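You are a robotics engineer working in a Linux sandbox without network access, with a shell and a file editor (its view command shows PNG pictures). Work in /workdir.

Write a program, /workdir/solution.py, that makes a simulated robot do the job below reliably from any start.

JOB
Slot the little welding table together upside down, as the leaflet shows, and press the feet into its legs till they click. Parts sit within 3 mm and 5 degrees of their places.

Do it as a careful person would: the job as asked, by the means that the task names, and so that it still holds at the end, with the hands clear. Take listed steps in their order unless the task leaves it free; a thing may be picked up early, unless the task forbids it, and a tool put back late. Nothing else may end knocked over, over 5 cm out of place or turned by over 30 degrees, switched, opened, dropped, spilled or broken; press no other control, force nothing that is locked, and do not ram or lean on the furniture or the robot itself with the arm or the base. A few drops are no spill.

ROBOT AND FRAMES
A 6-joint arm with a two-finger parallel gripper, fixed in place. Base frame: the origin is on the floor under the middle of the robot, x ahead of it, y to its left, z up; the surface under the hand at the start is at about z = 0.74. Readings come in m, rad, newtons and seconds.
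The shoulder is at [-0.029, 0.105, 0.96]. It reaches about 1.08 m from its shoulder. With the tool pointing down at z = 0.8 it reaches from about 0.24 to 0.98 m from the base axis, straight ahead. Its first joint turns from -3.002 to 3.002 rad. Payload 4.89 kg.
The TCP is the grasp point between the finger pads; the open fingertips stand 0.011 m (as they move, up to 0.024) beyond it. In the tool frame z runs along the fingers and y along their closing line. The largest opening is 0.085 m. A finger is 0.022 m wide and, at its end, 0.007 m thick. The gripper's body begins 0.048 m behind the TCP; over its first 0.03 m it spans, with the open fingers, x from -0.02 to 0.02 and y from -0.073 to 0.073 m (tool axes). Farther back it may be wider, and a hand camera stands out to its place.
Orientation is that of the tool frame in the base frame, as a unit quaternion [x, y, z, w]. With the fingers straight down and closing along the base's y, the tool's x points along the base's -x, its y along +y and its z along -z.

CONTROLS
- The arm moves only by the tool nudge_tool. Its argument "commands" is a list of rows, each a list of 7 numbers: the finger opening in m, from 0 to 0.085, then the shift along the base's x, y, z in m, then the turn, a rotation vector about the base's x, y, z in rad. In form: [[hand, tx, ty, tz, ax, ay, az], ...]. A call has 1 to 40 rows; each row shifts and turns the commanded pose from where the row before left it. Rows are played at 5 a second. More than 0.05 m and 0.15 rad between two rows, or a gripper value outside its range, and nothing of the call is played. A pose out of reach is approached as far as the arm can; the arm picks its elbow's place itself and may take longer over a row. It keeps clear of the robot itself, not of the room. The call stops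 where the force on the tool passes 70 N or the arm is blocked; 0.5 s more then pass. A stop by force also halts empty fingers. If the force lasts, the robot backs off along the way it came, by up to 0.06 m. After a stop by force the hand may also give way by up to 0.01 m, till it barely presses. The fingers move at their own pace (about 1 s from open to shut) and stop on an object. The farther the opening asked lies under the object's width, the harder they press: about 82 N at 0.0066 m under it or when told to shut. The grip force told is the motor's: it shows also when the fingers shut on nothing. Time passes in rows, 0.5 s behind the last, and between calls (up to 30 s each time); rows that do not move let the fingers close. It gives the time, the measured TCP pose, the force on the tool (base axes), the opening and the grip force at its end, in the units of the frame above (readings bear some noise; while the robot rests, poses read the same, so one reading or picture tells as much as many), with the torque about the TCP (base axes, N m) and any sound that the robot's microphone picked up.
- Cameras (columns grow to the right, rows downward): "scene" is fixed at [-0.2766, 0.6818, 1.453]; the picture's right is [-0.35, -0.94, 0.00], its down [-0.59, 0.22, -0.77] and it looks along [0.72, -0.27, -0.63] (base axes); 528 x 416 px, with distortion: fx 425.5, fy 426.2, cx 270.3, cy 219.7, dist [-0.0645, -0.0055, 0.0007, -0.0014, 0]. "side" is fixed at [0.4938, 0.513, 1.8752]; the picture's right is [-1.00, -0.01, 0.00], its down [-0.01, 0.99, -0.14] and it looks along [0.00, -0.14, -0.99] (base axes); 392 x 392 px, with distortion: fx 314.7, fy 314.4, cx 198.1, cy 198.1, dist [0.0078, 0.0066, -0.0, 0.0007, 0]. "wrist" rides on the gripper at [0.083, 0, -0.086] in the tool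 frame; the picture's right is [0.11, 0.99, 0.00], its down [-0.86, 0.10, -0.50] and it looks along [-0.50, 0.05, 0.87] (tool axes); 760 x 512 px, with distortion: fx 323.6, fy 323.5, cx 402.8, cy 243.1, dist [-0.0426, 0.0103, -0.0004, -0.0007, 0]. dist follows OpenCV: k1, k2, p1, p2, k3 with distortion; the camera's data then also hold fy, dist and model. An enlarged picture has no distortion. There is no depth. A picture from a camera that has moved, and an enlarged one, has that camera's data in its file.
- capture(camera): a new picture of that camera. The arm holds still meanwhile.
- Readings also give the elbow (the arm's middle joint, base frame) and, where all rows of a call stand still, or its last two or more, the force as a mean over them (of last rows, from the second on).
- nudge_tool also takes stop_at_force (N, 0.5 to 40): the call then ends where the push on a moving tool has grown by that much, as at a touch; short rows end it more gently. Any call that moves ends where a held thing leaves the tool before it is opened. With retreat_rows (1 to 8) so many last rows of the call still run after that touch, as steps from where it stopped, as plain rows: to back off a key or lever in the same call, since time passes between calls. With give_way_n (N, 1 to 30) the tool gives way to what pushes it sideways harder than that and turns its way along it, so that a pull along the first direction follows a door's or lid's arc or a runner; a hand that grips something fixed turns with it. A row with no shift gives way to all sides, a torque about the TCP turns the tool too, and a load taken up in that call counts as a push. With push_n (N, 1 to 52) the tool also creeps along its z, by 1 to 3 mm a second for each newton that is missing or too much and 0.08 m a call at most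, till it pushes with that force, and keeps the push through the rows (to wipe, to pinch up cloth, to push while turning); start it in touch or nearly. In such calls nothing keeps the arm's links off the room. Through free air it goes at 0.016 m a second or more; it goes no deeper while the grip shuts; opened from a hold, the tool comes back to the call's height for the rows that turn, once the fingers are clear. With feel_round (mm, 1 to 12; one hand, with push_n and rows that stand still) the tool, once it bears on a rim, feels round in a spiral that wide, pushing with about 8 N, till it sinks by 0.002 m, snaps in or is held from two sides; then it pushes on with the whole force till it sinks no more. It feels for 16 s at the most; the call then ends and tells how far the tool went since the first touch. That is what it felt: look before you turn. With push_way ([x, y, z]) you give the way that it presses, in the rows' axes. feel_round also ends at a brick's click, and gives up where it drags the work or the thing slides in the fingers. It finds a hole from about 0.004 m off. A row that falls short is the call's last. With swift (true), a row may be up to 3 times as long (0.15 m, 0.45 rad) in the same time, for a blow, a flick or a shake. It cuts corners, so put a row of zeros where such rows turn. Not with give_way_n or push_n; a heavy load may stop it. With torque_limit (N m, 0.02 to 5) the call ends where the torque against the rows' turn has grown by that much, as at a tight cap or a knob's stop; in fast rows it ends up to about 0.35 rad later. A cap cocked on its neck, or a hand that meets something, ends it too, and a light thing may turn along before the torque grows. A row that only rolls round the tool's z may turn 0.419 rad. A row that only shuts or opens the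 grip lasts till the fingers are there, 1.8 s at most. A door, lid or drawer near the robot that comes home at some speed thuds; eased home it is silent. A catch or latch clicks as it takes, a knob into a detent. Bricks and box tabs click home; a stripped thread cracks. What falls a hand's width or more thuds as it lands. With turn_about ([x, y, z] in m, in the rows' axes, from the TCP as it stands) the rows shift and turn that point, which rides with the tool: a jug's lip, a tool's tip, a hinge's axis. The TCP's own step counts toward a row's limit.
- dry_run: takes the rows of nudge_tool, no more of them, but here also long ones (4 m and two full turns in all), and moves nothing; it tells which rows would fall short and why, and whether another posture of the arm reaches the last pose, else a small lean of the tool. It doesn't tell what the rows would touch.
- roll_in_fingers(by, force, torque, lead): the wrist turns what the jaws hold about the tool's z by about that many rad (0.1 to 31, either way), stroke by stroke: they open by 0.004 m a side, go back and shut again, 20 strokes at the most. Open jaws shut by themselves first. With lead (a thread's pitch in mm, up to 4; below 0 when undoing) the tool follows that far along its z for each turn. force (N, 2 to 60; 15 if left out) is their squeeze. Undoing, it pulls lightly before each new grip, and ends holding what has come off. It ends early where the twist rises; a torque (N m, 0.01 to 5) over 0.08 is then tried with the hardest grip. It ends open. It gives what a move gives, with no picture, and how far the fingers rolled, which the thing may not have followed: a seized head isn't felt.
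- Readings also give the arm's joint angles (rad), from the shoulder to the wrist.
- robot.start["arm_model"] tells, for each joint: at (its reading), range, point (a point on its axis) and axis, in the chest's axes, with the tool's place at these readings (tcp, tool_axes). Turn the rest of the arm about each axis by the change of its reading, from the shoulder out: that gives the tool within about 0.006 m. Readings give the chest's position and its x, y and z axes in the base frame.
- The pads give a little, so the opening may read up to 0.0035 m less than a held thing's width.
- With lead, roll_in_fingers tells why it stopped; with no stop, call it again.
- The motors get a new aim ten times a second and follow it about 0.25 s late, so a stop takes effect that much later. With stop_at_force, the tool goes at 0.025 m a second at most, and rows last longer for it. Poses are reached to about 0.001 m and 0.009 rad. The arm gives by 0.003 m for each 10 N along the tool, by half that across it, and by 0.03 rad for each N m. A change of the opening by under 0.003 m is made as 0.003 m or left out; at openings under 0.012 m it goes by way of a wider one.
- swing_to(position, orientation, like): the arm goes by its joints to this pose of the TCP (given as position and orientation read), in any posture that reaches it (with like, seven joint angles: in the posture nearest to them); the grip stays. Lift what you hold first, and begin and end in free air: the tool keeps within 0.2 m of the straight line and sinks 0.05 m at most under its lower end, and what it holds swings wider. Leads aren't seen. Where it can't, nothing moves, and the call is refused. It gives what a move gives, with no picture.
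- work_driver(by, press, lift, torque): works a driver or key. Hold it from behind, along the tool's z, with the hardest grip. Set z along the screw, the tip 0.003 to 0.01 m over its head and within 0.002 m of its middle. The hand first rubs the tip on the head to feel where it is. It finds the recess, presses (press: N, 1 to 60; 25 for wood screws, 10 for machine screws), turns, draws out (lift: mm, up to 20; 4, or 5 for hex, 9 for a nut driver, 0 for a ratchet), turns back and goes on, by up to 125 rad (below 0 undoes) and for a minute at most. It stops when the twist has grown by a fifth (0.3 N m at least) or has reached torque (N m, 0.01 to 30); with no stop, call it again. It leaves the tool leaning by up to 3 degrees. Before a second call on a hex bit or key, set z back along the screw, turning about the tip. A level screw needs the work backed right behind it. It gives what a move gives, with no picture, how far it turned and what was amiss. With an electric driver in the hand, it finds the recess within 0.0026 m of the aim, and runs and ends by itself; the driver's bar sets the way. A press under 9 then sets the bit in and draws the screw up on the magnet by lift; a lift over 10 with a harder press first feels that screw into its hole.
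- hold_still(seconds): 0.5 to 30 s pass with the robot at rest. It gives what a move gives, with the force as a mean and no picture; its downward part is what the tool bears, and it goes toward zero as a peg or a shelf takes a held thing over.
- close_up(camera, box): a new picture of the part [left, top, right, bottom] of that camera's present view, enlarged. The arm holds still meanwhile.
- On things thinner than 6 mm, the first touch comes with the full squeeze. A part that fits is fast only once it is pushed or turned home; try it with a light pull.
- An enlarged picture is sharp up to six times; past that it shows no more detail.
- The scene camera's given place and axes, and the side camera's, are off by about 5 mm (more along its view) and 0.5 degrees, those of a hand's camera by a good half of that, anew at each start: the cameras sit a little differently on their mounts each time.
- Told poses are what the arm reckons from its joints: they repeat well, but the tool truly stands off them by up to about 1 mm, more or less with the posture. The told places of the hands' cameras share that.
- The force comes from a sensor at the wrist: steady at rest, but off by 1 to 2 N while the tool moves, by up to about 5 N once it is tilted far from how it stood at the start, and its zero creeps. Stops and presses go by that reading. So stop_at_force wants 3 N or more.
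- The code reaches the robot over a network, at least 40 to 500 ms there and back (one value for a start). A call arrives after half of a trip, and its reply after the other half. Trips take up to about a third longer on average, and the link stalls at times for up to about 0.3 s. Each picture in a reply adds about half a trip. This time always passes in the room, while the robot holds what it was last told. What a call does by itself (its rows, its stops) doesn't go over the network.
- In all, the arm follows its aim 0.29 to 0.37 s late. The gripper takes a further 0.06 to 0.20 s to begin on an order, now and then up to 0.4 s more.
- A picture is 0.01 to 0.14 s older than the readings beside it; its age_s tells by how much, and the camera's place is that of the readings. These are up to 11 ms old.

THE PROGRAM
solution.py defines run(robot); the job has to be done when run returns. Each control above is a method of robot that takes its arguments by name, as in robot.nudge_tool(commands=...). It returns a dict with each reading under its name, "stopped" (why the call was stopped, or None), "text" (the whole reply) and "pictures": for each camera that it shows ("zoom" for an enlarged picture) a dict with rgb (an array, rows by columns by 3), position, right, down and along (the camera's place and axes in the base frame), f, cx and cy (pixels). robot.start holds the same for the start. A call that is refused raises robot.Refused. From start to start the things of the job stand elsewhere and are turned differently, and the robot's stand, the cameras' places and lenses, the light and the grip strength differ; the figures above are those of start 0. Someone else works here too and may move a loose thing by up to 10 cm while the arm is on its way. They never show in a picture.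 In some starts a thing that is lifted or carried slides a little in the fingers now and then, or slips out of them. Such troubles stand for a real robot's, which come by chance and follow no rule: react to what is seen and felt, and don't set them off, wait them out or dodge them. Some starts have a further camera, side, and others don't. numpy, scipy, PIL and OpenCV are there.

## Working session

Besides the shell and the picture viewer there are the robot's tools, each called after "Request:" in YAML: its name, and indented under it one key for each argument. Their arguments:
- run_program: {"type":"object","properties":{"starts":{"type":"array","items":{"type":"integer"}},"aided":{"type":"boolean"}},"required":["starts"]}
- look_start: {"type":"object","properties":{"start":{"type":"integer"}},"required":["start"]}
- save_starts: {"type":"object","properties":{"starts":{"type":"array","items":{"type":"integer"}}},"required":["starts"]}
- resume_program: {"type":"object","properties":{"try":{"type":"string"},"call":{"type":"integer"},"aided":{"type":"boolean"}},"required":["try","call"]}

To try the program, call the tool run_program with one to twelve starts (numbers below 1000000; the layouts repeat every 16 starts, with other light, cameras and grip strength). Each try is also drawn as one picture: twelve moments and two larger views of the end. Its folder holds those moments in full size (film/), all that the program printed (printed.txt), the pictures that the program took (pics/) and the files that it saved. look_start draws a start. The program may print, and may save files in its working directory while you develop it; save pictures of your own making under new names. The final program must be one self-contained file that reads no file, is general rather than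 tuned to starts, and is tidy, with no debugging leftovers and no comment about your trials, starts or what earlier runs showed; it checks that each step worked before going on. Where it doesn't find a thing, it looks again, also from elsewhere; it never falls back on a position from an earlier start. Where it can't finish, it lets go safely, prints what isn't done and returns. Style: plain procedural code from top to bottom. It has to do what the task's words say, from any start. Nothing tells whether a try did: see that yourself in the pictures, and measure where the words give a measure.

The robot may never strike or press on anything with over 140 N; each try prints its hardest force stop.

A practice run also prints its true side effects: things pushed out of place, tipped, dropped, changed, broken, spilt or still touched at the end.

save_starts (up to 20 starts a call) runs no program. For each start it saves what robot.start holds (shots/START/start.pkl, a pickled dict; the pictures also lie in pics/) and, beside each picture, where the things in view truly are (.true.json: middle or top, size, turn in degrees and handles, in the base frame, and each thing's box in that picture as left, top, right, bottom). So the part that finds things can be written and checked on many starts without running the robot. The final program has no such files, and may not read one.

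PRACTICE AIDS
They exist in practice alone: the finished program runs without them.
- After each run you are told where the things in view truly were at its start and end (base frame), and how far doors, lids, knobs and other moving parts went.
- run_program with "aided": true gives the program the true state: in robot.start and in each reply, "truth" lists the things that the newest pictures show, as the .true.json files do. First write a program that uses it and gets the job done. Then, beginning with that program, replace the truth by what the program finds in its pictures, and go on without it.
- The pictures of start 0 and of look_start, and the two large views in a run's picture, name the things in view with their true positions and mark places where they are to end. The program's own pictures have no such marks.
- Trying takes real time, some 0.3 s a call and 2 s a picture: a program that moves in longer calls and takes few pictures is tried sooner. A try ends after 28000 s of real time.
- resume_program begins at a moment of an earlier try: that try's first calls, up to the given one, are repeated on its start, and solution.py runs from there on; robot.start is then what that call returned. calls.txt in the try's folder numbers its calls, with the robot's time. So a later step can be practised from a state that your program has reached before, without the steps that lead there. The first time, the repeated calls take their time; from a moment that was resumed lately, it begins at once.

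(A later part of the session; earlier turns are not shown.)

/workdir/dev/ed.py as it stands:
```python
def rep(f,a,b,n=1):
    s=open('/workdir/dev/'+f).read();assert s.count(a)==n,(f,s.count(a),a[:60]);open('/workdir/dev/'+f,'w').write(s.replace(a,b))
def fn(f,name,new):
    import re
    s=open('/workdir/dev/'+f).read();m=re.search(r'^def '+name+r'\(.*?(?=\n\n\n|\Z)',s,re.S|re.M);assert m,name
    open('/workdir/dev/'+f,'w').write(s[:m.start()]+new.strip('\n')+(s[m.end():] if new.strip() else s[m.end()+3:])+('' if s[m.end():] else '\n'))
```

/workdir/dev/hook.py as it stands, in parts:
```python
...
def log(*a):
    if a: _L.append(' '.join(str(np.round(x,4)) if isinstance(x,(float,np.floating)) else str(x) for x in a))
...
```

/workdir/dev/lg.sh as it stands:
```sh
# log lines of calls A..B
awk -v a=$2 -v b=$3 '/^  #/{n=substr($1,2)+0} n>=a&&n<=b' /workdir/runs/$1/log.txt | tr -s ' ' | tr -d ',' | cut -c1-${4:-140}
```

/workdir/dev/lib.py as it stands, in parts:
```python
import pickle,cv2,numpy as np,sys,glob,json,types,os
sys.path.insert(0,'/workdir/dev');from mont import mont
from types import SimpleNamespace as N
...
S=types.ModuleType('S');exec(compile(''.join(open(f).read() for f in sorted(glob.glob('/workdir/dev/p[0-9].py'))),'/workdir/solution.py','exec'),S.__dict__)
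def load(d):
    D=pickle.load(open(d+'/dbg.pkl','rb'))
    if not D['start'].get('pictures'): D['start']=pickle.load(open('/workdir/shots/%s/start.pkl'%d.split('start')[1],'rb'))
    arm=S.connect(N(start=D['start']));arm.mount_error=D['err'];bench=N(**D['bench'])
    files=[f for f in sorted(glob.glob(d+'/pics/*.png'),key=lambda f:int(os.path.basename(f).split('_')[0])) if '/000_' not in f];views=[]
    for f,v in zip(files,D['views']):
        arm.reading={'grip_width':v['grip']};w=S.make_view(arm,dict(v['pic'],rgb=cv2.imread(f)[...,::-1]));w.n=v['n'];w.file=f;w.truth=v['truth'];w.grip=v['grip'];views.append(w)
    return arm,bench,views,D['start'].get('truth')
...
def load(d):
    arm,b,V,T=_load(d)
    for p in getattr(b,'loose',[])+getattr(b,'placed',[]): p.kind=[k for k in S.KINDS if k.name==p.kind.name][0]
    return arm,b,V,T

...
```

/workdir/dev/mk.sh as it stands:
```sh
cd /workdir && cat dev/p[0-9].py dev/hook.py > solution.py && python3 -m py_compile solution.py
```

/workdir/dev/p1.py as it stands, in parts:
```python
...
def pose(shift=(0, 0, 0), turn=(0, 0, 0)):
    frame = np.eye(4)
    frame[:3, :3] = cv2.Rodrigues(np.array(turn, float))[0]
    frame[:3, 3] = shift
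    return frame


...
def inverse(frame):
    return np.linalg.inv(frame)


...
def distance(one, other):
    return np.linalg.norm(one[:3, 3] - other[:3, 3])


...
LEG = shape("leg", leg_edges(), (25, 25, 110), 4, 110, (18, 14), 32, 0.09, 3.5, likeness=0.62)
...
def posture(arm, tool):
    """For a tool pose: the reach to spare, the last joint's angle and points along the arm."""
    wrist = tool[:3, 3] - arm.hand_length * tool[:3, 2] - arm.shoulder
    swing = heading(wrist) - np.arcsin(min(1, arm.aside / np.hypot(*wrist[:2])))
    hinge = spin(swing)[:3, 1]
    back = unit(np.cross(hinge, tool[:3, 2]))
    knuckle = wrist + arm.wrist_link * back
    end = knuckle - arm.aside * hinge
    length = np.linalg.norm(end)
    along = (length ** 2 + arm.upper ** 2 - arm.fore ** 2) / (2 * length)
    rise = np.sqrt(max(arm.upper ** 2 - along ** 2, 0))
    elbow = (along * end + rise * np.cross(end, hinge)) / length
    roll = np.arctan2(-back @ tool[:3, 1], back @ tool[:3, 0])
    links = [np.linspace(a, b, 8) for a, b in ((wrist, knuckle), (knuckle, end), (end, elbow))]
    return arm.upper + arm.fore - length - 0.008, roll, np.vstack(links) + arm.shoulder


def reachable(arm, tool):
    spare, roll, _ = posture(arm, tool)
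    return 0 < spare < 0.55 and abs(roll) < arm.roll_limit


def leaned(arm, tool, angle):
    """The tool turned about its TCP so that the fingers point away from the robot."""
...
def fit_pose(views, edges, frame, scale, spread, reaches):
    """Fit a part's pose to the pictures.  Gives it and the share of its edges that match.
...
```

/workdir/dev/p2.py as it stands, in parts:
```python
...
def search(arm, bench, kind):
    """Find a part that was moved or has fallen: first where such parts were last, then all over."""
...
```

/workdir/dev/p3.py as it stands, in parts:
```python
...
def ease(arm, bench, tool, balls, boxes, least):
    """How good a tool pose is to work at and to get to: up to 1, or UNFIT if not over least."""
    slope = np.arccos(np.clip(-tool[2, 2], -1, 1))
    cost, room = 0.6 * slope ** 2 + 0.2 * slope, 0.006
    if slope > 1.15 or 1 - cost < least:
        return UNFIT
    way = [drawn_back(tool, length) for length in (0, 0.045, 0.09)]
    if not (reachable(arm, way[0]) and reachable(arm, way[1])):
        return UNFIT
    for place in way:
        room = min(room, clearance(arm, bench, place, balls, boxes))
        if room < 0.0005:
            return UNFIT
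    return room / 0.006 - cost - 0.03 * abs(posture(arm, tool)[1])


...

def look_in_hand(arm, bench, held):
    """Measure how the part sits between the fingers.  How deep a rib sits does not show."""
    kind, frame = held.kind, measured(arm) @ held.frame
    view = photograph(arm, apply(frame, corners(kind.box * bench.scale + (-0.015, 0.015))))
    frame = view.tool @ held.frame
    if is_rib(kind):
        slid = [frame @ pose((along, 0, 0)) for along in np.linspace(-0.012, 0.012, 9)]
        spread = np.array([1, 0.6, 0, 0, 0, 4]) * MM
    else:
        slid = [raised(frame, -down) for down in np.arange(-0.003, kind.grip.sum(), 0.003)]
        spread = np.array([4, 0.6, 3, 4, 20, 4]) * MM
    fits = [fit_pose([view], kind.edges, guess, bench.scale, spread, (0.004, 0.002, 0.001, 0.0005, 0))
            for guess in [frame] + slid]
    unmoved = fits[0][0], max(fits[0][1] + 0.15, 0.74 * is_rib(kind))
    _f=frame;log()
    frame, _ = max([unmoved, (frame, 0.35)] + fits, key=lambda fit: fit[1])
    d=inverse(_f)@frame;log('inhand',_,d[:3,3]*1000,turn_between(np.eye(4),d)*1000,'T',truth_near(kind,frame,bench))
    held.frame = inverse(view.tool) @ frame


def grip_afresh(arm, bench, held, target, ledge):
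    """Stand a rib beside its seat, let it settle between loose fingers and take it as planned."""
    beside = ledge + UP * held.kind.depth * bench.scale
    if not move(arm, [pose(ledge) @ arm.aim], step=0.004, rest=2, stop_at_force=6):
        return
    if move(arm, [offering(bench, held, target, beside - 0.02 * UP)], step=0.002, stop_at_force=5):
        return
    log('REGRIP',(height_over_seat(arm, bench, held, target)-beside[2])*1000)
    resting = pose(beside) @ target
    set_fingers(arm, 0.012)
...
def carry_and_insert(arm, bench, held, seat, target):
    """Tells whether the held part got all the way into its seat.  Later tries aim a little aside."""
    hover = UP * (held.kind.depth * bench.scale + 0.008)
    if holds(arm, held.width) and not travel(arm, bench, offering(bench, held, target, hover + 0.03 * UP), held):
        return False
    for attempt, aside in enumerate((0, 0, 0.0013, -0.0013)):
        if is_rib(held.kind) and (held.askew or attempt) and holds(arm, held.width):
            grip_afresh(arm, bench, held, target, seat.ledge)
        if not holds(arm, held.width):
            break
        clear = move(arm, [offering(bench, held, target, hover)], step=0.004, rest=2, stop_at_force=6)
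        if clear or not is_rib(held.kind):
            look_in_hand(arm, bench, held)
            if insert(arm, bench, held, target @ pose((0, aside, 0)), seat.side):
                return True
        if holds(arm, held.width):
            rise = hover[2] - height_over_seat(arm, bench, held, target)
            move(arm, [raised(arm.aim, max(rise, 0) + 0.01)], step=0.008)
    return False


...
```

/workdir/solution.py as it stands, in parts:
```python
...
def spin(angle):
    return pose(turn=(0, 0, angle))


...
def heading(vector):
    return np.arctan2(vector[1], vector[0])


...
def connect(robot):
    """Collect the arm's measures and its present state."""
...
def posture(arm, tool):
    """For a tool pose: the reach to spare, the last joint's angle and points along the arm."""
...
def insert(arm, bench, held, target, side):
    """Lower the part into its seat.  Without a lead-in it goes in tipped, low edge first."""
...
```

```bash
cd /workdir; cp dev/clean_032.txt solution.py; cat > /tmp/q.py <<'EOF'
import sys;sys.path.insert(0,'/workdir/dev')
from lib import *
import re,collections
R,st=pickle.load(open('runs/036_start311/map.pkl','rb'));arm=S.connect(N(start=st));print(len(R),arm.aside,arm.wrist_link,arm.hand_length)
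C=collections.defaultdict(list)
for t,phi,sl,roll,tx in R:
    w=t[:3,3]-arm.hand_length*t[:3,2]-arm.shoulder;sw=S.heading(w)-np.arcsin(arm.aside/np.hypot(*w[:2]));h=S.spin(sw)[:3,1]
    C[re.sub(r'[0-9.]+','#',tx)[:130]].append((round(float(h@t[:3,2]),2),round(float(S.posture(arm,t)[1]),1),round(float(t[0,3]),2),round(np.degrees(phi))))
for k,v in C.items(): print(len(v),k,min(v),max(v),str(sorted(v)[::max(1,len(v)//12)]).replace(' ','') if 'every' not in k else '')
EOF
python3 /tmp/q.py | cut -c1-600
```

```text
578 0.13399313999999998 0.09998726484365196 0.24208165330955045
570 every row is in reach (-0.91, -1.3, 0.48, 270) (0.91, 2.2, 0.55, 60) 
4 would fall short: row # (row #: the arm would meet the robot's body; short by # m and # rad; no clear posture reaches the last pos (-0.91, -2.1, 0.48, 270) (-0.9, 1.2, 0.33, 270) [(-0.91,-2.1,0.48,270),(-0.91,1.1,0.48,270),(-0.9,-2.0,0.33,270),(-0.9,1.2,0.33,270)]
4 would fall short: row # (row #: joint # at its end (# is at the shoulder); short by # m and # rad; another posture of the arm reac (0.65, 2.9, 0.33, 90) (0.87, 2.7, 0.33, 60) [(0.65,2.9,0.33,90),(0.69,2.8,0.33,90),(0.81,2.9,0.33,60),(0.87,2.7,0.33,60)]
```

```bash
cd /workdir; cat > /tmp/e2.py <<'EOF'
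import sys,re;sys.path.insert(0,'/workdir/dev')
from ed import *
f='p1.py'
rep(f,'''    """For a tool pose: the reach to spare, the last joint's angle and points along the arm."""
''','''    """How the arm stands at a tool pose.

    spare: the reach that is left.  roll: the last joint's angle.  links: points along the arm.
    inward: how far the fingers point sideways at the forearm, from -1 to 1.
    """
''')
rep(f,"""    return arm.upper + arm.fore - length - 0.008, roll, np.vstack(links) + arm.shoulder
""","""    return SimpleNamespace(spare=arm.upper + arm.fore - length - 0.008, roll=roll,
                           links=np.vstack(links) + arm.shoulder, inward=-hinge @ tool[:3, 2])
""")
fn(f,'reachable','''
def reachable(arm, tool):
    """Tells whether the joints allow a pose, with room beside the forearm for the open fingers."""
    joints = posture(arm, tool)
    return 0 < joints.spare < 0.55 and abs(joints.roll) < arm.roll_limit and -0.9 < joints.inward < 0.75
''')
for f in ('p1.py','p2.py','p3.py'):
    s=open('/workdir/dev/'+f).read()
    s,n=re.subn(r'(posture\(arm, (?:tool|leaned\(arm, tool, angle\))\))\[(\d)\]',lambda m:m[1]+'.'+['spare','roll','links'][int(m[2])],s);print(n)
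    open('/workdir/dev/'+f,'w').write(s)
EOF
python3 /tmp/e2.py; grep -n "posture(" dev/p?.py | cut -c1-140; sh dev/lg.sh 034_start320 364 384 150 | sed 's/  */ /g'
```

```text
3
0
1
dev/p1.py:300:def posture(arm, tool):
dev/p1.py:324:    joints = posture(arm, tool)
dev/p1.py:335:        if posture(arm, leaned(arm, tool, angle)).spare > 0.005:
dev/p1.py:390:        roll = posture(arm, tool).roll
dev/p1.py:624:    links = posture(arm, tool).links
dev/p3.py:91:    return room / 0.006 - cost - 0.03 * abs(posture(arm, tool).roll)
 #364 819.1 21 [0.6395 0.3439 0.936] [0.1 -0.8 -0.5] [0.12 0.0 -0.01] 0.0284 50.0 
 #365 822.5 10 [0.6396 0.3437 0.9052] [-0.1 -1.1 -0.4] [0.14 -0.03 0.02] 0.03 82.8 
 #366 picture
inhand 1.0731 [ 0.07 -0.3 -0.02] [-0.52 -8.75 -0. ] T [-0.1 -0.4 0.1 0. ]
 #367 824.2 3 [0.6395 0.3439 0.9041] [-0.1 -1.2 -0.5] [0.16 -0.03 0.01] 0.03 83.0 
 #368 827.2 15 [0.6404 0.3448 0.8964] [-0.3 -1.0 0.8] [0.11 -0.02 0.0] 0.03 83.1 stopped in row 12: F r 
pushed 0 0 7.9218
 #369 828.6 3 [0.6395 0.3437 0.916] [-0.1 -0.7 -0.8] [0.09 -0.04 -0.01] 0.03 82.7 
 #370 830.3 5 [0.6395 0.3436 0.9059] [-0.4 -0.6 -0.6] [0.05 -0.07 0.01] 0.03 82.2 
 #371 picture
inhand 1.125 [-0.01 -0.02 -0.01] [-0.25 0.2 -0. ] T [ 0.1 -0.3 0.7 0. ]
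 #372 832.1 3 [0.6396 0.3438 0.9048] [0.1 -0.7 -0.6] [0.09 0.0 0.0] 0.03 82.8 
 #373 835.1 15 [0.6402 0.3451 0.8963] [-0.4 -0.4 0.3] [0.06 -0.03 -0.01] 0.03 82.8 stopped in row 12: F r 
pushed 0 0 7.8135
 #374 836.5 3 [0.6396 0.3438 0.9157] [-0.4 -0.8 -0.9] [0.1 -0.06 -0.02] 0.03 82.7 
 #375 838.2 5 [0.6399 0.3441 0.9061] [0.0 -1.1 -0.8] [0.15 0.0 -0.01] 0.03 82.9 
 #376 picture
inhand 1.0731 [-0.02 0.01 -0.03] [-0.29 1.06 0. ] T [-0.1 0.3 0.6 1. ]
 #377 839.9 3 [0.6409 0.3437 0.905] [-0.1 -0.7 -0.6] [0.09 -0.01 0.0] 0.03 83.2 
 #378 842.7 15 [0.6418 0.3434 0.8976] [-0.4 -0.7 0.4] [0.1 -0.05 0.0] 0.03 83.0 stopped in row 11: F r 
pushed 0 0 9.0828
 #379 844.1 3 [0.6407 0.3435 0.915] [-0.3 -1.0 -1.1] [0.12 -0.06 -0.01] 0.03 82.8 
 #380 845.9 5 [0.6395 0.3438 0.9059] [-0.1 -0.8 -0.4] [0.1 -0.04 0.01] 0.03 82.7 
 #381 picture
inhand 1.125 [ 0.03 -0.02 0.05] [-0.29 -0.57 -0. ] T [-0.5 0.4 0.6 1. ]
 #382 847.6 3 [0.6388 0.3447 0.9049] [-0.1 -1.0 -0.3] [0.12 -0.03 0.01] 0.03 82.7 
 #383 851.1 15 [0.6388 0.3442 0.8889] [-0.3 -0.6 0.8] [0.04 -0.04 -0.01] 0.03 82.8 stopped in row 15: F r {'heard': 'snap'}
pushed 0 0 0.4349
click [-0.3 -0.6 0.8]
 #384 852.2 1 [0.6388 0.3442 0.8889] [-0.4 -0.8 2.3] [0.05 -0.03 0.0] 0.03 82.3 
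```

```bash
cd /workdir; cat > /tmp/q.py <<'EOF'
import sys;sys.path.insert(0,'/workdir/dev')
from lib import *
import re
for st in (320,313):
    d=f'/workdir/runs/034_start{st}';arm,b,V,T=load(d)
    for p in b.loose+b.placed: p.kind=[k for k in S.KINDS if k.name==p.kind.name][0]
    legs=[p for p in b.placed if p.kind is S.LEG];L=open(d+'/log.txt').read()
    for v in V:
        if not(.026*b.scale<v.grip<.031*b.scale): continue
        leg=min(legs,key=lambda p:S.distance(p.frame,v.tool))
        tl=min((t for t in v.truth if 'leg' in t['name']),key=lambda t:np.linalg.norm(t['centre'][:2]-leg.frame[:2,3]))
        tf=min((t for t in v.truth if 'foot' in t['name']),key=lambda t:np.linalg.norm(t['centre']-v.tool[:3,3]))
        f,m=S.fit_pose([v],S.LEG.edges,leg.frame,b.scale,np.array([.002,.002,0,.01,.01,.02]),(.003,.0015,0))
        res=re.search(r'#%d picture.*?pushed 0 0 (\S+)'%v.n,L,re.S)[1]
        print(v.n,'seen',(f[:2,3]-leg.frame[:2,3])*1000,round(m,2),'leg',(tl['centre'][:2]-leg.frame[:2,3])*1000,tl['tilt'],'foot',(tf['centre'][:2]-leg.frame[:2,3])*1000,tf['tilt'],v.tool[:2,0],res[:3])
    del V
EOF
python3 /tmp/q.py | sed 's/  */ /g'
```

```text
321 seen [-1.31 0.5 ] 0.73 leg [-1.11 -0.07] 0 foot [-0.11 -1.07] 0 [-0.57 -0.82] 7.6
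326 seen [-1.01 0.49] 0.73 leg [-1.11 -0.07] 0 foot [ 0.89 -1.07] 0 [-0.57 -0.82] 6.5
346 seen [-0.04 0.76] 0.71 leg [-0.07 -0.07] 0 foot [-0.07 -1.07] 0 [-0.57 -0.82] -0.
366 seen [-1.25 -0.94] 0.8 leg [-1.24 -1.23] 0 foot [-0.24 -0.23] 0 [-0.57 -0.82] 7.9
371 seen [-1.16 -0.83] 0.76 leg [-1.24 -1.23] 0 foot [-0.24 -0.23] 0 [-0.57 -0.82] 7.8
376 seen [-0.99 -0.93] 0.72 leg [-1.24 -1.23] 0 foot [ 0.76 -0.23] 1 [-0.57 -0.82] 9.0
381 seen [-0.89 -0.86] 0.76 leg [-1.24 -1.23] 0 foot [ 0.76 -0.23] 1 [-0.57 -0.82] 0.4
401 seen [-0.7 -0.82] 0.73 leg [-0.2 -1.23] 0 foot [-0.2 -0.23] 0 [-0.57 -0.82] 0.3
346 seen [0.8 0.28] 0.74 leg [ 0.27 -0.14] 0 foot [-0.73 -0.14] 0 [-0.83 -0.55] 1.7
374 seen [1.36 0.29] 0.65 leg [-1.14 -0.59] 0 foot [-0.14 0.41] 0 [-0.84 -0.55] 6.9
379 seen [1.28 0.24] 0.6 leg [-1.14 -0.59] 0 foot [-1.14 1.41] 1 [-0.83 -0.55] 1.7
406 seen [-0.15 1.09] 0.79 leg [-0.89 0.69] 0 foot [0.11 0.69] 0 [-0.83 -0.55] 1.6
432 seen [-0.19 1.19] 0.78 leg [-1.3 1.24] 0 foot [-0.3 0.24] 0 [-0.8 -0.52] 5.9
437 seen [-0.29 0.7 ] 0.81 leg [-1.3 0.24] 0 foot [-0.3 0.24] 0 [-0.8 -0.52] 1.4
```

```bash
cd /workdir; sed -i "s/\[.002,.002,0,/[.002,.002,.001,/; s/print(v.n,'seen'.*/print(v.n,((f[:3,3]-leg.frame[:3,3])*1000).round(1),round(m,2),((tl['centre']-tf['centre'])[:2]*1000).round(0),res[:3],end=' | ')/; s/(320,313)/(320,313,312,317)/" /tmp/q.py; python3 /tmp/q.py | sed 's/  */ /g; s/\[ /[/g; s/0\./\./g'
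```

```text
Traceback (most recent call last):
  File "/tmp/q.py", line 15, in <module>
    print(v.n,((f[:3,3]-leg.frame[:3,3])*1000).round(1),round(m,2),((tl['centre']-tf['centre'])[:2]*1000).round(0),res[:3],end=' | ')
                                                                     ~~~~~~~~~~~~^~~~~~~~~~~~~
TypeError: unsupported operand type(s) for -: 'list' and 'list'
```

```bash
cd /workdir; sed -i "s/(tl\['centre'\]-tf\['centre'\])/np.subtract(tl['centre'],tf['centre'])/" /tmp/q.py; python3 /tmp/q.py | sed 's/  */ /g; s/\[ /[/g; s/0\.\([0-9]\)/\.\1/g'
```

```text
321 [-1.2 .7 -.4] .73 [-1. 1.] 7.6 | 326 [-.9 .6 -.2] .71 [-2. 1.] 6.5 | 346 [-.1 .8 -0. ] .71 [0. 1.] -0. | 366 [-1.2 -.9 -.1] .8 [-1. -1.] 7.9 | 371 [-1.2 -.9 .1] .78 [-1. -1.] 7.8 | 376 [-1. -.9 -.1] .72 [-2. -1.] 9.0 | 381 [-.9 -.8 -0. ] .73 [-2. -1.] .4 | 401 [-.7 -.9 .1] .73 [0. -1.] .3 | 346 [.8 .3 0. ] .77 [1. 0.] 1.7 | 374 [1.1 .1 .9] .62 [-1. -1.] 6.9 | 379 [1.1 .1 .8] .57 [0. -2.] 1.7 | 406 [-.3 .9 .4] .82 [-1. 0.] 1.6 | 432 [-.3 1.1 .2] .78 [-1. 1.] 5.9 | 437 [-.5 .6 .2] .78 [-1. 0.] 1.4 | 327 [.5 -.5 -.2] .76 [0. -1.] 1.3 | 356 [.4 -.3 -.4] .78 [1. 0.] -0. | 376 [-.4 .4 -.4] .73 [0. 1.] .1 | 396 [-.3 1. 0. ] .76 [-2. 1.] .0 | 337 [-.5 -.2 -.1] .7 [0. 0.] .2 | 357 [.3 -.3 -.2] .73 [1. 0.] .0 | 377 [.1 -1. -.3] .73 [1. 0.] .1 | 397 [.3 -.5 -.2] .77 [1. 0.] -0. | 
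```

```bash
cd /workdir; cat > /tmp/e2.py <<'EOF'
import sys,re;sys.path.insert(0,'/workdir/dev')
from ed import *
f='p3.py'
rep(f,'''"""Measure how the part sits between the fingers.  How deep a rib sits does not show."""''','''"""Measure how the part sits between the fingers, all but how deep a rib sits.  Gives the picture."""''')
rep(f,'''    held.frame = inverse(view.tool) @ frame

''','''    held.frame = inverse(view.tool) @ frame
    return view


def play_of(bench, view, leg):
    """How far a leg's mouth stands aside, as the leg has play in its pocket."""
    spread = np.array([0.002, 0.002, 0.001, 0.01, 0.01, 0.02])
    frame, matched = fit_pose([view], LEG.edges, leg.frame, bench.scale, spread, (0.003, 0.0015, 0))
    log('play',matched,(frame - leg.frame)[:3, 3]*1000)
    return (frame - leg.frame)[:3, 3] * (1, 1, 0) if matched > 0.66 else np.zeros(3)

''')
rep(f,"    for attempt, aside in enumerate((0, 0, 0.0013, -0.0013)):","    asides = np.array([(0, 0, 0), (0, 0, 0), (0, 1, 0), (0, -1, 0), (1, 0, 0), (-1, 0, 0)]) * 0.0013\n    for attempt, aside in enumerate(asides):")
rep(f,'''            look_in_hand(arm, bench, held)
            if insert(arm, bench, held, target @ pose((0, aside, 0)), seat.side):''','''            view = look_in_hand(arm, bench, held)
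            play = play_of(bench, view, seat.base) if seat.base else np.zeros(3)
            if insert(arm, bench, held, pose(play) @ target @ pose(aside), seat.side):''')
EOF
python3 /tmp/e2.py; sh dev/mk.sh
```

```text
(no output)
```

Request:
run_program:
  starts: [311,320,323,324,325,326,327,328,329,330,331,332]
  aided: true

```text
start 311: the program ran to its end; ended at 1237 s after 560 calls; force stops 0; side effects: none; picture: runs/037_start311/film.png
truly, at the start (base frame, m): long rib middle [0.241, 0.714, 0.774], turned -49.0 degrees; cross rib middle [0.629, 0.357, 0.777], turned -49.0 degrees; table leg middle [0.314, 0.957, 0.801], turned -89.0 degrees; long rib middle [0.269, 0.739, 0.774], turned -49.0 degrees; cross rib middle [0.654, 0.329, 0.777], turned -49.0 degrees; table leg middle [0.447, 0.848, 0.801], turned -35.0 degrees; long rib middle [0.297, 0.763, 0.774], turned -49.0 degrees; cross rib middle [0.678, 0.301, 0.777], turned -49.0 degrees; table leg middle [0.501, 0.805, 0.801], turned -89.0 degrees; long rib middle [0.325, 0.788, 0.774], turned -49.0 degrees; cross rib middle [0.703, 0.273, 0.777], turned -49.0 degrees; table leg middle [0.384, 0.635, 0.801], turned -64.0 degrees; rubber foot middle [0.726, 0.509, 0.761], turned 89.0 degrees; rubber foot middle [0.467, 0.333, 0.761], turned -66.0 degrees; rubber foot middle [0.628, 0.14, 0.761], turned -37.0 degrees; rubber foot middle [0.844, 0.268, 0.761], turned 150.0 degrees
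truly, at the end (base frame, m): long rib middle [0.581, 0.665, 0.769], turned 156.0 degrees; cross rib middle [0.488, 0.629, 0.772], turned -24.0 degrees; table leg middle [0.654, 0.618, 0.809], turned -114.0 degrees; long rib middle [0.536, 0.561, 0.769], turned 156.0 degrees; cross rib middle [0.462, 0.64, 0.772], turned -24.0 degrees; table leg middle [0.608, 0.514, 0.809], turned -23.0 degrees; long rib middle [0.524, 0.535, 0.769], turned 156.0 degrees; cross rib middle [0.618, 0.572, 0.772], turned -24.0 degrees; table leg middle [0.498, 0.687, 0.809], turned -114.0 degrees; long rib middle [0.57, 0.639, 0.769], turned 156.0 degrees; cross rib middle [0.643, 0.56, 0.772], turned -24.0 degrees; table leg middle [0.453, 0.583, 0.809], turned -24.0 degrees; rubber foot middle [0.498, 0.687, 0.862], turned 127.0 degrees; rubber foot middle [0.608, 0.514, 0.862], turned -19.0 degrees; rubber foot middle [0.453, 0.583, 0.862], turned 43.0 degrees; rubber foot middle [0.654, 0.618, 0.862], turned -157.0 degrees

start 320: the program ran to its end; ended at 946 s after 422 calls; force stops 0; side effects: none; picture: runs/037_start320/film.png
truly, at the start (base frame, m): long rib middle [0.299, 0.649, 0.767], turned -56.0 degrees; cross rib middle [0.64, 0.256, 0.771], turned -56.0 degrees; table leg middle [0.451, 0.839, 0.799], turned -50.0 degrees; long rib middle [0.336, 0.668, 0.767], turned -56.0 degrees; cross rib middle [0.663, 0.221, 0.771], turned -56.0 degrees; table leg middle [0.538, 0.771, 0.799], turned -72.0 degrees; long rib middle [0.369, 0.696, 0.767], turned -56.0 degrees; cross rib middle [0.687, 0.186, 0.771], turned -56.0 degrees; table leg middle [0.484, 0.71, 0.799], turned -99.0 degrees; long rib middle [0.4, 0.725, 0.767], turned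 -56.0 degrees; cross rib middle [0.711, 0.151, 0.771], turned -56.0 degrees; table leg middle [0.538, 0.716, 0.799], turned -90.0 degrees; rubber foot middle [0.57, 0.106, 0.753], turned -139.0 degrees; rubber foot middle [0.848, 0.292, 0.753], turned -128.0 degrees; rubber foot middle [0.468, 0.272, 0.753], turned -39.0 degrees; rubber foot middle [0.883, 0.201, 0.753], turned -137.0 degrees
truly, at the end (base frame, m): long rib middle [0.57, 0.411, 0.762], turned 145.0 degrees; cross rib middle [0.531, 0.497, 0.766], turned -34.0 degrees; table leg middle [0.714, 0.45, 0.807], turned -34.0 degrees; long rib middle [0.552, 0.385, 0.762], turned 145.0 degrees; cross rib middle [0.505, 0.515, 0.766], turned -34.0 degrees; table leg middle [0.641, 0.343, 0.807], turned -34.0 degrees; long rib middle [0.625, 0.491, 0.762], turned 145.0 degrees; cross rib middle [0.663, 0.406, 0.766], turned -34.0 degrees; table leg middle [0.481, 0.453, 0.807], turned -35.0 degrees; long rib middle [0.643, 0.518, 0.762], turned 145.0 degrees; cross rib middle [0.69, 0.388, 0.766], turned -34.0 degrees; table leg middle [0.554, 0.56, 0.807], turned -125.0 degrees; rubber foot middle [0.481, 0.453, 0.868], turned -84.0 degrees; rubber foot middle [0.554, 0.56, 0.868], turned -85.0 degrees; rubber foot middle [0.714, 0.45, 0.868], turned 7.0 degrees; rubber foot middle [0.641, 0.343, 0.868], turned -87.0 degrees

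start 323: the program ran to its end; ended at 1750 s after 554 calls; force stops 0; side effects: none; picture: runs/037_start323/film.png
truly, at the start (base frame, m): long rib middle [0.384, 0.67, 0.776], turned -50.0 degrees; cross rib middle [0.763, 0.313, 0.78], turned -50.0 degrees; table leg middle [0.561, 0.885, 0.807], turned -32.0 degrees; long rib middle [0.416, 0.697, 0.776], turned -50.0 degrees; cross rib middle [0.79, 0.281, 0.78], turned -50.0 degrees; table leg middle [0.637, 0.818, 0.807], turned -54.0 degrees; long rib middle [0.448, 0.724, 0.776], turned -50.0 degrees; cross rib middle [0.817, 0.249, 0.78], turned -50.0 degrees; table leg middle [0.576, 0.789, 0.807], turned -54.0 degrees; long rib middle [0.48, 0.751, 0.776], turned -50.0 degrees; cross rib middle [0.844, 0.217, 0.78], turned -50.0 degrees; table leg middle [0.599, 0.667, 0.807], turned -48.0 degrees; rubber foot middle [0.571, 0.334, 0.761], turned -73.0 degrees; rubber foot middle [0.832, 0.1, 0.761], turned -52.0 degrees; rubber foot middle [0.87, 0.175, 0.761], turned 162.0 degrees; rubber foot middle [0.864, 0.419, 0.761], turned -75.0 degrees
truly, at the end (base frame, m): long rib middle [0.623, 0.427, 0.771], turned 158.0 degrees; cross rib middle [0.568, 0.502, 0.775], turned -22.0 degrees; table leg middle [0.603, 0.967, 0.762], turned -22.0 degrees; long rib middle [0.612, 0.398, 0.771], turned 158.0 degrees; cross rib middle [0.538, 0.513, 0.775], turned -22.0 degrees; table leg middle [0.706, 0.378, 0.815], turned -112.0 degrees; long rib middle [0.659, 0.517, 0.771], turned 158.0 degrees; cross rib middle [0.715, 0.443, 0.775], turned -22.0 degrees; table leg middle [0.577, 0.567, 0.815], turned -22.0 degrees; long rib middle [0.671, 0.546, 0.771], turned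 158.0 degrees; cross rib middle [0.745, 0.431, 0.775], turned -22.0 degrees; table leg middle [0.53, 0.448, 0.815], turned -22.0 degrees; rubber foot middle [0.571, 0.334, 0.761], turned -73.0 degrees; rubber foot middle [0.832, 0.1, 0.761], turned -52.0 degrees; rubber foot middle [0.87, 0.175, 0.761], turned 162.0 degrees; rubber foot middle [0.864, 0.419, 0.761], turned -75.0 degrees
Stopped: a leg could not be put into its place.
Not done: leg, 1 of 4 not fitted.
Not done: foot, 4 of 4 not fitted.

start 324: the program ran to its end; ended at 1155 s after 563 calls; force stops 0; side effects: none; picture: runs/037_start324/film.png
truly, at the start (base frame, m): long rib middle [0.196, 0.73, 0.774], turned -47.0 degrees; cross rib middle [0.596, 0.391, 0.777], turned -47.0 degrees; table leg middle [0.223, 0.927, 0.803], turned -57.0 degrees; long rib middle [0.225, 0.757, 0.774], turned -47.0 degrees; cross rib middle [0.623, 0.362, 0.777], turned -47.0 degrees; table leg middle [0.473, 0.929, 0.803], turned -49.0 degrees; long rib middle [0.254, 0.784, 0.774], turned -47.0 degrees; cross rib middle [0.65, 0.334, 0.777], turned -47.0 degrees; table leg middle [0.335, 0.82, 0.803], turned -51.0 degrees; long rib middle [0.282, 0.811, 0.774], turned -47.0 degrees; cross rib middle [0.677, 0.305, 0.777], turned -47.0 degrees; table leg middle [0.53, 0.745, 0.803], turned -32.0 degrees; rubber foot middle [0.824, 0.341, 0.76], turned -166.0 degrees; rubber foot middle [0.615, 0.455, 0.76], turned 96.0 degrees; rubber foot middle [0.667, 0.602, 0.76], turned -115.0 degrees; rubber foot middle [0.46, 0.381, 0.76], turned -51.0 degrees
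truly, at the end (base frame, m): long rib middle [0.397, 0.559, 0.769], turned -99.0 degrees; cross rib middle [0.453, 0.625, 0.773], turned -99.0 degrees; table leg middle [0.368, 0.473, 0.811], turned -9.0 degrees; long rib middle [0.367, 0.563, 0.769], turned -99.0 degrees; cross rib middle [0.458, 0.655, 0.773], turned -99.0 degrees; table leg middle [0.487, 0.454, 0.811], turned -9.0 degrees; long rib middle [0.486, 0.545, 0.769], turned -99.0 degrees; cross rib middle [0.43, 0.478, 0.773], turned -99.0 degrees; table leg middle [0.397, 0.65, 0.811], turned -9.0 degrees; long rib middle [0.515, 0.54, 0.769], turned -99.0 degrees; cross rib middle [0.425, 0.448, 0.773], turned -99.0 degrees; table leg middle [0.515, 0.631, 0.811], turned -9.0 degrees; rubber foot middle [0.515, 0.631, 0.868], turned -100.0 degrees; rubber foot middle [0.487, 0.454, 0.868], turned -29.0 degrees; rubber foot middle [0.368, 0.473, 0.868], turned -61.0 degrees; rubber foot middle [0.397, 0.65, 0.868], turned 2.0 degrees

start 325: the program ran to its end; ended at 1119 s after 492 calls; force stops 0; side effects: none; picture: runs/037_start325/film.png
truly, at the start (base frame, m): long rib middle [0.071, 0.681, 0.76], turned -40.0 degrees; cross rib middle [0.509, 0.394, 0.763], turned -40.0 degrees; table leg middle [0.169, 0.957, 0.79], turned -55.0 degrees; long rib middle [0.097, 0.712, 0.76], turned -40.0 degrees; cross rib middle [0.54, 0.368, 0.763], turned -40.0 degrees; table leg middle [0.239, 0.867, 0.79], turned -65.0 degrees; long rib middle [0.123, 0.742, 0.76], turned -40.0 degrees; cross rib middle [0.571, 0.342, 0.763], turned -40.0 degrees; table leg middle [0.371, 0.771, 0.79], turned -44.0 degrees; long rib middle [0.149, 0.773, 0.76], turned -40.0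 degrees; cross rib middle [0.602, 0.317, 0.763], turned -40.0 degrees; table leg middle [0.318, 0.753, 0.79], turned -39.0 degrees; rubber foot middle [0.634, 0.582, 0.746], turned -156.0 degrees; rubber foot middle [0.598, 0.198, 0.746], turned -37.0 degrees; rubber foot middle [0.776, 0.358, 0.746], turned 147.0 degrees; rubber foot middle [0.603, 0.487, 0.746], turned -82.0 degrees
truly, at the end (base frame, m): long rib middle [0.383, 0.585, 0.755], turned -175.0 degrees; cross rib middle [0.462, 0.545, 0.758], turned 5.0 degrees; table leg middle [0.3, 0.47, 0.798], turned -86.0 degrees; long rib middle [0.38, 0.615, 0.755], turned -175.0 degrees; cross rib middle [0.493, 0.547, 0.758], turned 5.0 degrees; table leg middle [0.29, 0.593, 0.798], turned 5.0 degrees; long rib middle [0.39, 0.492, 0.755], turned -175.0 degrees; cross rib middle [0.31, 0.532, 0.758], turned 5.0 degrees; table leg middle [0.483, 0.484, 0.798], turned -85.0 degrees; long rib middle [0.393, 0.462, 0.755], turned -175.0 degrees; cross rib middle [0.28, 0.53, 0.758], turned 5.0 degrees; table leg middle [0.473, 0.608, 0.798], turned -85.0 degrees; rubber foot middle [0.29, 0.593, 0.856], turned -93.0 degrees; rubber foot middle [0.3, 0.47, 0.856], turned -50.0 degrees; rubber foot middle [0.473, 0.608, 0.856], turned 132.0 degrees; rubber foot middle [0.483, 0.484, 0.856], turned -109.0 degrees

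start 326: the program ran to its end; ended at 1318 s after 549 calls; force stops 0; side effects: none; picture: runs/037_start326/film.png
truly, at the start (base frame, m): long rib middle [0.226, 0.58, 0.763], turned -49.0 degrees; cross rib middle [0.613, 0.23, 0.767], turned -49.0 degrees; table leg middle [0.451, 0.824, 0.794], turned -67.0 degrees; long rib middle [0.257, 0.607, 0.763], turned -49.0 degrees; cross rib middle [0.641, 0.199, 0.767], turned -49.0 degrees; table leg middle [0.439, 0.727, 0.794], turned -44.0 degrees; long rib middle [0.288, 0.634, 0.763], turned -49.0 degrees; cross rib middle [0.668, 0.168, 0.767], turned -49.0 degrees; table leg middle [0.384, 0.66, 0.794], turned -73.0 degrees; long rib middle [0.32, 0.661, 0.763], turned -49.0 degrees; cross rib middle [0.686, 0.129, 0.767], turned -48.0 degrees; table leg middle [0.446, 0.625, 0.794], turned -32.0 degrees; rubber foot middle [0.77, 0.269, 0.748], turned -151.0 degrees; rubber foot middle [0.832, 0.019, 0.748], turned 121.0 degrees; rubber foot middle [0.44, 0.243, 0.748], turned 28.0 degrees; rubber foot middle [0.877, 0.402, 0.748], turned 24.0 degrees
truly, at the end (base frame, m): long rib middle [0.453, 0.399, 0.758], turned 123.0 degrees; cross rib middle [0.45, 0.491, 0.761], turned -57.0 degrees; table leg middle [0.597, 0.38, 0.802], turned -57.0 degrees; long rib middle [0.427, 0.382, 0.758], turned 123.0 degrees; cross rib middle [0.552, 0.332, 0.761], turned -57.0 degrees; table leg middle [0.388, 0.469, 0.802], turned -57.0 degrees; long rib middle [0.533, 0.451, 0.758], turned 123.0 degrees; cross rib middle [0.433, 0.517, 0.761], turned -57.0 degrees; table leg middle [0.495, 0.538, 0.802], turned -57.0 degrees; long rib middle [0.559, 0.468, 0.758], turned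 123.0 degrees; cross rib middle [0.536, 0.358, 0.761], turned -57.0 degrees; table leg middle [0.492, 0.311, 0.802], turned 33.0 degrees; rubber foot middle [0.495, 0.538, 0.862], turned -137.0 degrees; rubber foot middle [0.492, 0.311, 0.862], turned 155.0 degrees; rubber foot middle [0.388, 0.469, 0.862], turned 40.0 degrees; rubber foot middle [0.597, 0.38, 0.862], turned -35.0 degrees

start 327: the program ran to its end; ended at 1022 s after 490 calls; force stops 0; side effects: none; picture: runs/037_start327/film.png
truly, at the start (base frame, m): long rib middle [0.241, 0.714, 0.774], turned -49.0 degrees; cross rib middle [0.629, 0.357, 0.777], turned -49.0 degrees; table leg middle [0.314, 0.957, 0.801], turned -89.0 degrees; long rib middle [0.269, 0.739, 0.774], turned -49.0 degrees; cross rib middle [0.654, 0.329, 0.777], turned -49.0 degrees; table leg middle [0.447, 0.848, 0.801], turned -35.0 degrees; long rib middle [0.297, 0.763, 0.774], turned -49.0 degrees; cross rib middle [0.678, 0.301, 0.777], turned -49.0 degrees; table leg middle [0.501, 0.805, 0.801], turned -89.0 degrees; long rib middle [0.325, 0.788, 0.774], turned -49.0 degrees; cross rib middle [0.703, 0.273, 0.777], turned -49.0 degrees; table leg middle [0.384, 0.635, 0.801], turned -64.0 degrees; rubber foot middle [0.726, 0.509, 0.761], turned 89.0 degrees; rubber foot middle [0.467, 0.333, 0.761], turned -66.0 degrees; rubber foot middle [0.628, 0.14, 0.761], turned -37.0 degrees; rubber foot middle [0.844, 0.268, 0.761], turned 150.0 degrees
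truly, at the end (base frame, m): long rib middle [0.535, 0.56, 0.769], turned 156.0 degrees; cross rib middle [0.487, 0.627, 0.772], turned -24.0 degrees; table leg middle [0.653, 0.617, 0.809], turned -113.0 degrees; long rib middle [0.524, 0.534, 0.769], turned 156.0 degrees; cross rib middle [0.462, 0.638, 0.772], turned -23.0 degrees; table leg middle [0.608, 0.513, 0.809], turned -24.0 degrees; long rib middle [0.569, 0.638, 0.769], turned 156.0 degrees; cross rib middle [0.617, 0.571, 0.772], turned -24.0 degrees; table leg middle [0.497, 0.685, 0.809], turned -113.0 degrees; long rib middle [0.58, 0.664, 0.769], turned 157.0 degrees; cross rib middle [0.643, 0.56, 0.772], turned -24.0 degrees; table leg middle [0.452, 0.581, 0.809], turned -24.0 degrees; rubber foot middle [0.608, 0.513, 0.862], turned 129.0 degrees; rubber foot middle [0.452, 0.581, 0.862], turned -31.0 degrees; rubber foot middle [0.497, 0.685, 0.862], turned 22.0 degrees; rubber foot middle [0.653, 0.617, 0.862], turned -162.0 degrees

start 328: the program ran to its end; ended at 1113 s after 530 calls; force stops 0; side effects: none; picture: runs/037_start328/film.png
truly, at the start (base frame, m): long rib middle [0.262, 0.612, 0.771], turned -46.0 degrees; cross rib middle [0.663, 0.275, 0.775], turned -46.0 degrees; table leg middle [0.48, 0.833, 0.8], turned -38.0 degrees; long rib middle [0.29, 0.639, 0.771], turned -46.0 degrees; cross rib middle [0.69, 0.247, 0.775], turned -46.0 degrees; table leg middle [0.394, 0.774, 0.8], turned -70.0 degrees; long rib middle [0.319, 0.666, 0.771], turned -46.0 degrees; cross rib middle [0.717, 0.218, 0.775], turned -46.0 degrees; table leg middle [0.483, 0.627, 0.8], turned -48.0 degrees; long rib middle [0.347, 0.694, 0.771], turned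 -46.0 degrees; cross rib middle [0.745, 0.19, 0.775], turned -46.0 degrees; table leg middle [0.612, 0.625, 0.8], turned -93.0 degrees; rubber foot middle [0.503, 0.723, 0.758], turned 157.0 degrees; rubber foot middle [0.512, 0.274, 0.758], turned -154.0 degrees; rubber foot middle [0.773, 0.486, 0.758], turned 153.0 degrees; rubber foot middle [0.744, 0.416, 0.758], turned -2.0 degrees
truly, at the end (base frame, m): long rib middle [0.545, 0.39, 0.766], turned 173.0 degrees; cross rib middle [0.476, 0.444, 0.77], turned -7.0 degrees; table leg middle [0.646, 0.485, 0.808], turned -97.0 degrees; long rib middle [0.541, 0.361, 0.766], turned 173.0 degrees; cross rib middle [0.447, 0.447, 0.77], turned -7.0 degrees; table leg middle [0.468, 0.505, 0.808], turned -7.0 degrees; long rib middle [0.555, 0.48, 0.766], turned 173.0 degrees; cross rib middle [0.624, 0.426, 0.77], turned -7.0 degrees; table leg middle [0.455, 0.386, 0.808], turned -97.0 degrees; long rib middle [0.559, 0.509, 0.766], turned 173.0 degrees; cross rib middle [0.654, 0.423, 0.77], turned -7.0 degrees; table leg middle [0.633, 0.365, 0.808], turned -97.0 degrees; rubber foot middle [0.455, 0.386, 0.865], turned 102.0 degrees; rubber foot middle [0.468, 0.505, 0.865], turned -95.0 degrees; rubber foot middle [0.633, 0.365, 0.865], turned 128.0 degrees; rubber foot middle [0.646, 0.485, 0.865], turned -2.0 degrees

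start 329: the program ran to its end; ended at 810 s after 396 calls; force stops 0; side effects: none; picture: runs/037_start329/film.png
truly, at the start (base frame, m): long rib middle [0.289, 0.676, 0.759], turned -44.0 degrees; cross rib middle [0.703, 0.349, 0.762], turned -44.0 degrees; table leg middle [0.399, 0.872, 0.786], turned -68.0 degrees; long rib middle [0.315, 0.702, 0.759], turned -44.0 degrees; cross rib middle [0.722, 0.316, 0.762], turned -45.0 degrees; table leg middle [0.409, 0.81, 0.786], turned -48.0 degrees; long rib middle [0.34, 0.729, 0.759], turned -44.0 degrees; cross rib middle [0.756, 0.298, 0.762], turned -44.0 degrees; table leg middle [0.426, 0.759, 0.786], turned -38.0 degrees; long rib middle [0.366, 0.755, 0.759], turned -44.0 degrees; cross rib middle [0.783, 0.272, 0.762], turned -44.0 degrees; table leg middle [0.452, 0.648, 0.786], turned -80.0 degrees; rubber foot middle [0.817, 0.525, 0.746], turned 32.0 degrees; rubber foot middle [0.447, 0.481, 0.746], turned 29.0 degrees; rubber foot middle [0.757, 0.508, 0.746], turned -88.0 degrees; rubber foot middle [0.927, 0.457, 0.746], turned -81.0 degrees
truly, at the end (base frame, m): long rib middle [0.54, 0.498, 0.754], turned -56.0 degrees; cross rib middle [0.536, 0.58, 0.757], turned -56.0 degrees; table leg middle [0.669, 0.483, 0.794], turned -56.0 degrees; long rib middle [0.517, 0.483, 0.754], turned -56.0 degrees; cross rib middle [0.521, 0.603, 0.757], turned -56.0 degrees; table leg middle [0.576, 0.623, 0.794], turned -56.0 degrees; long rib middle [0.611, 0.546, 0.754], turned -56.0 degrees; cross rib middle [0.614, 0.464, 0.757], turned -56.0 degrees; table leg middle [0.482, 0.56, 0.794], turned -56.0 degrees; long rib middle [0.634, 0.561, 0.754], turned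 124.0 degrees; cross rib middle [0.63, 0.44, 0.757], turned -56.0 degrees; table leg middle [0.575, 0.421, 0.794], turned -56.0 degrees; rubber foot middle [0.575, 0.421, 0.847], turned 43.0 degrees; rubber foot middle [0.482, 0.56, 0.847], turned 21.0 degrees; rubber foot middle [0.576, 0.623, 0.847], turned -105.0 degrees; rubber foot middle [0.669, 0.483, 0.847], turned -76.0 degrees

start 330: the program ran to its end; ended at 1032 s after 474 calls; force stops 0; side effects: none; picture: runs/037_start330/film.png
truly, at the start (base frame, m): long rib middle [0.341, 0.67, 0.763], turned -42.0 degrees; cross rib middle [0.765, 0.368, 0.767], turned -42.0 degrees; table leg middle [0.346, 0.885, 0.794], turned -49.0 degrees; long rib middle [0.369, 0.701, 0.763], turned -42.0 degrees; cross rib middle [0.796, 0.339, 0.767], turned -42.0 degrees; table leg middle [0.457, 0.804, 0.794], turned -24.0 degrees; long rib middle [0.398, 0.732, 0.763], turned -42.0 degrees; cross rib middle [0.827, 0.311, 0.767], turned -42.0 degrees; table leg middle [0.489, 0.761, 0.794], turned -26.0 degrees; long rib middle [0.426, 0.763, 0.763], turned -42.0 degrees; cross rib middle [0.858, 0.282, 0.767], turned -42.0 degrees; table leg middle [0.533, 0.75, 0.794], turned -31.0 degrees; rubber foot middle [1.024, 0.359, 0.748], turned -129.0 degrees; rubber foot middle [0.917, 0.404, 0.748], turned 127.0 degrees; rubber foot middle [0.619, 0.394, 0.748], turned 117.0 degrees; rubber foot middle [0.933, 0.235, 0.748], turned -166.0 degrees
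truly, at the end (base frame, m): long rib middle [0.62, 0.529, 0.758], turned 129.0 degrees; cross rib middle [0.608, 0.621, 0.762], turned -51.0 degrees; table leg middle [0.768, 0.525, 0.803], turned -51.0 degrees; long rib middle [0.595, 0.509, 0.758], turned 129.0 degrees; cross rib middle [0.588, 0.646, 0.762], turned -51.0 degrees; table leg middle [0.668, 0.444, 0.803], turned -51.0 degrees; long rib middle [0.696, 0.589, 0.758], turned 128.0 degrees; cross rib middle [0.708, 0.496, 0.762], turned -51.0 degrees; table leg middle [0.548, 0.593, 0.803], turned 39.0 degrees; long rib middle [0.721, 0.609, 0.758], turned 129.0 degrees; cross rib middle [0.728, 0.471, 0.762], turned -51.0 degrees; table leg middle [0.649, 0.674, 0.803], turned -51.0 degrees; rubber foot middle [0.768, 0.525, 0.863], turned -101.0 degrees; rubber foot middle [0.668, 0.444, 0.863], turned 141.0 degrees; rubber foot middle [0.649, 0.674, 0.863], turned 156.0 degrees; rubber foot middle [0.548, 0.593, 0.863], turned -130.0 degrees

start 331: the program ran to its end; ended at 864 s after 408 calls; force stops 0; side effects: none; picture: runs/037_start331/film.png
truly, at the start (base frame, m): long rib middle [0.316, 0.593, 0.759], turned -55.0 degrees; cross rib middle [0.66, 0.199, 0.762], turned -55.0 degrees; table leg middle [0.407, 0.791, 0.788], turned -36.0 degrees; long rib middle [0.349, 0.616, 0.759], turned -55.0 degrees; cross rib middle [0.683, 0.166, 0.762], turned -55.0 degrees; table leg middle [0.444, 0.686, 0.788], turned -65.0 degrees; long rib middle [0.382, 0.639, 0.759], turned -55.0 degrees; cross rib middle [0.706, 0.133, 0.762], turned -55.0 degrees; table leg middle [0.571, 0.699, 0.788], turned -81.0 degrees; long rib middle [0.415, 0.661, 0.759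], turned -55.0 degrees; cross rib middle [0.729, 0.1, 0.762], turned -55.0 degrees; table leg middle [0.629, 0.59, 0.788], turned -35.0 degrees; rubber foot middle [0.754, 0.377, 0.745], turned -127.0 degrees; rubber foot middle [0.802, 0.24, 0.745], turned -160.0 degrees; rubber foot middle [0.983, 0.244, 0.745], turned -164.0 degrees; rubber foot middle [0.571, 0.038, 0.745], turned 172.0 degrees
truly, at the end (base frame, m): long rib middle [0.517, 0.393, 0.754], turned -110.0 degrees; cross rib middle [0.586, 0.449, 0.757], turned -110.0 degrees; table leg middle [0.534, 0.484, 0.797], turned -20.0 degrees; long rib middle [0.489, 0.404, 0.754], turned -110.0 degrees; cross rib middle [0.597, 0.478, 0.757], turned -110.0 degrees; table leg middle [0.472, 0.312, 0.797], turned -110.0 degrees; long rib middle [0.604, 0.362, 0.754], turned -110.0 degrees; cross rib middle [0.534, 0.306, 0.757], turned -110.0 degrees; table leg middle [0.588, 0.271, 0.797], turned -110.0 degrees; long rib middle [0.632, 0.352, 0.754], turned -110.0 degrees; cross rib middle [0.524, 0.277, 0.757], turned -110.0 degrees; table leg middle [0.65, 0.443, 0.797], turned -20.0 degrees; rubber foot middle [0.534, 0.484, 0.854], turned -70.0 degrees; rubber foot middle [0.65, 0.443, 0.854], turned -83.0 degrees; rubber foot middle [0.588, 0.271, 0.854], turned 173.0 degrees; rubber foot middle [0.472, 0.312, 0.854], turned 156.0 degrees

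start 332: the program ran to its end; ended at 993 s after 434 calls; force stops 0; side effects: none; picture: runs/037_start332/film.png
truly, at the start (base frame, m): long rib middle [0.192, 0.631, 0.763], turned -45.0 degrees; cross rib middle [0.605, 0.304, 0.767], turned -45.0 degrees; table leg middle [0.209, 0.856, 0.791], turned -41.0 degrees; long rib middle [0.219, 0.658, 0.763], turned -45.0 degrees; cross rib middle [0.631, 0.277, 0.767], turned -45.0 degrees; table leg middle [0.366, 0.842, 0.791], turned -64.0 degrees; long rib middle [0.246, 0.685, 0.763], turned -45.0 degrees; cross rib middle [0.658, 0.251, 0.767], turned -45.0 degrees; table leg middle [0.357, 0.715, 0.791], turned -2.0 degrees; long rib middle [0.272, 0.712, 0.763], turned -45.0 degrees; cross rib middle [0.685, 0.224, 0.767], turned -45.0 degrees; table leg middle [0.427, 0.674, 0.791], turned 9.0 degrees; rubber foot middle [0.413, 0.312, 0.75], turned -163.0 degrees; rubber foot middle [0.719, 0.421, 0.75], turned -169.0 degrees; rubber foot middle [0.642, 0.406, 0.75], turned 151.0 degrees; rubber foot middle [0.543, 0.289, 0.75], turned -156.0 degrees
truly, at the end (base frame, m): long rib middle [0.488, 0.499, 0.758], turned 128.0 degrees; cross rib middle [0.479, 0.583, 0.762], turned -53.0 degrees; table leg middle [0.425, 0.559, 0.799], turned -52.0 degrees; long rib middle [0.465, 0.482, 0.758], turned 127.0 degrees; cross rib middle [0.461, 0.605, 0.762], turned -53.0 degrees; table leg middle [0.53, 0.422, 0.799], turned -53.0 degrees; long rib middle [0.557, 0.552, 0.758], turned 127.0 degrees; cross rib middle [0.566, 0.468, 0.762], turned -53.0 degrees; table leg middle [0.516, 0.629, 0.799], turned -53.0 degrees; long rib middle [0.58, 0.569, 0.758], turned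 128.0 degrees; cross rib middle [0.584, 0.446, 0.762], turned -53.0 degrees; table leg middle [0.621, 0.492, 0.799], turned 37.0 degrees; rubber foot middle [0.425, 0.559, 0.853], turned -146.0 degrees; rubber foot middle [0.516, 0.629, 0.853], turned -158.0 degrees; rubber foot middle [0.53, 0.422, 0.853], turned 138.0 degrees; rubber foot middle [0.621, 0.492, 0.853], turned -83.0 degrees
```

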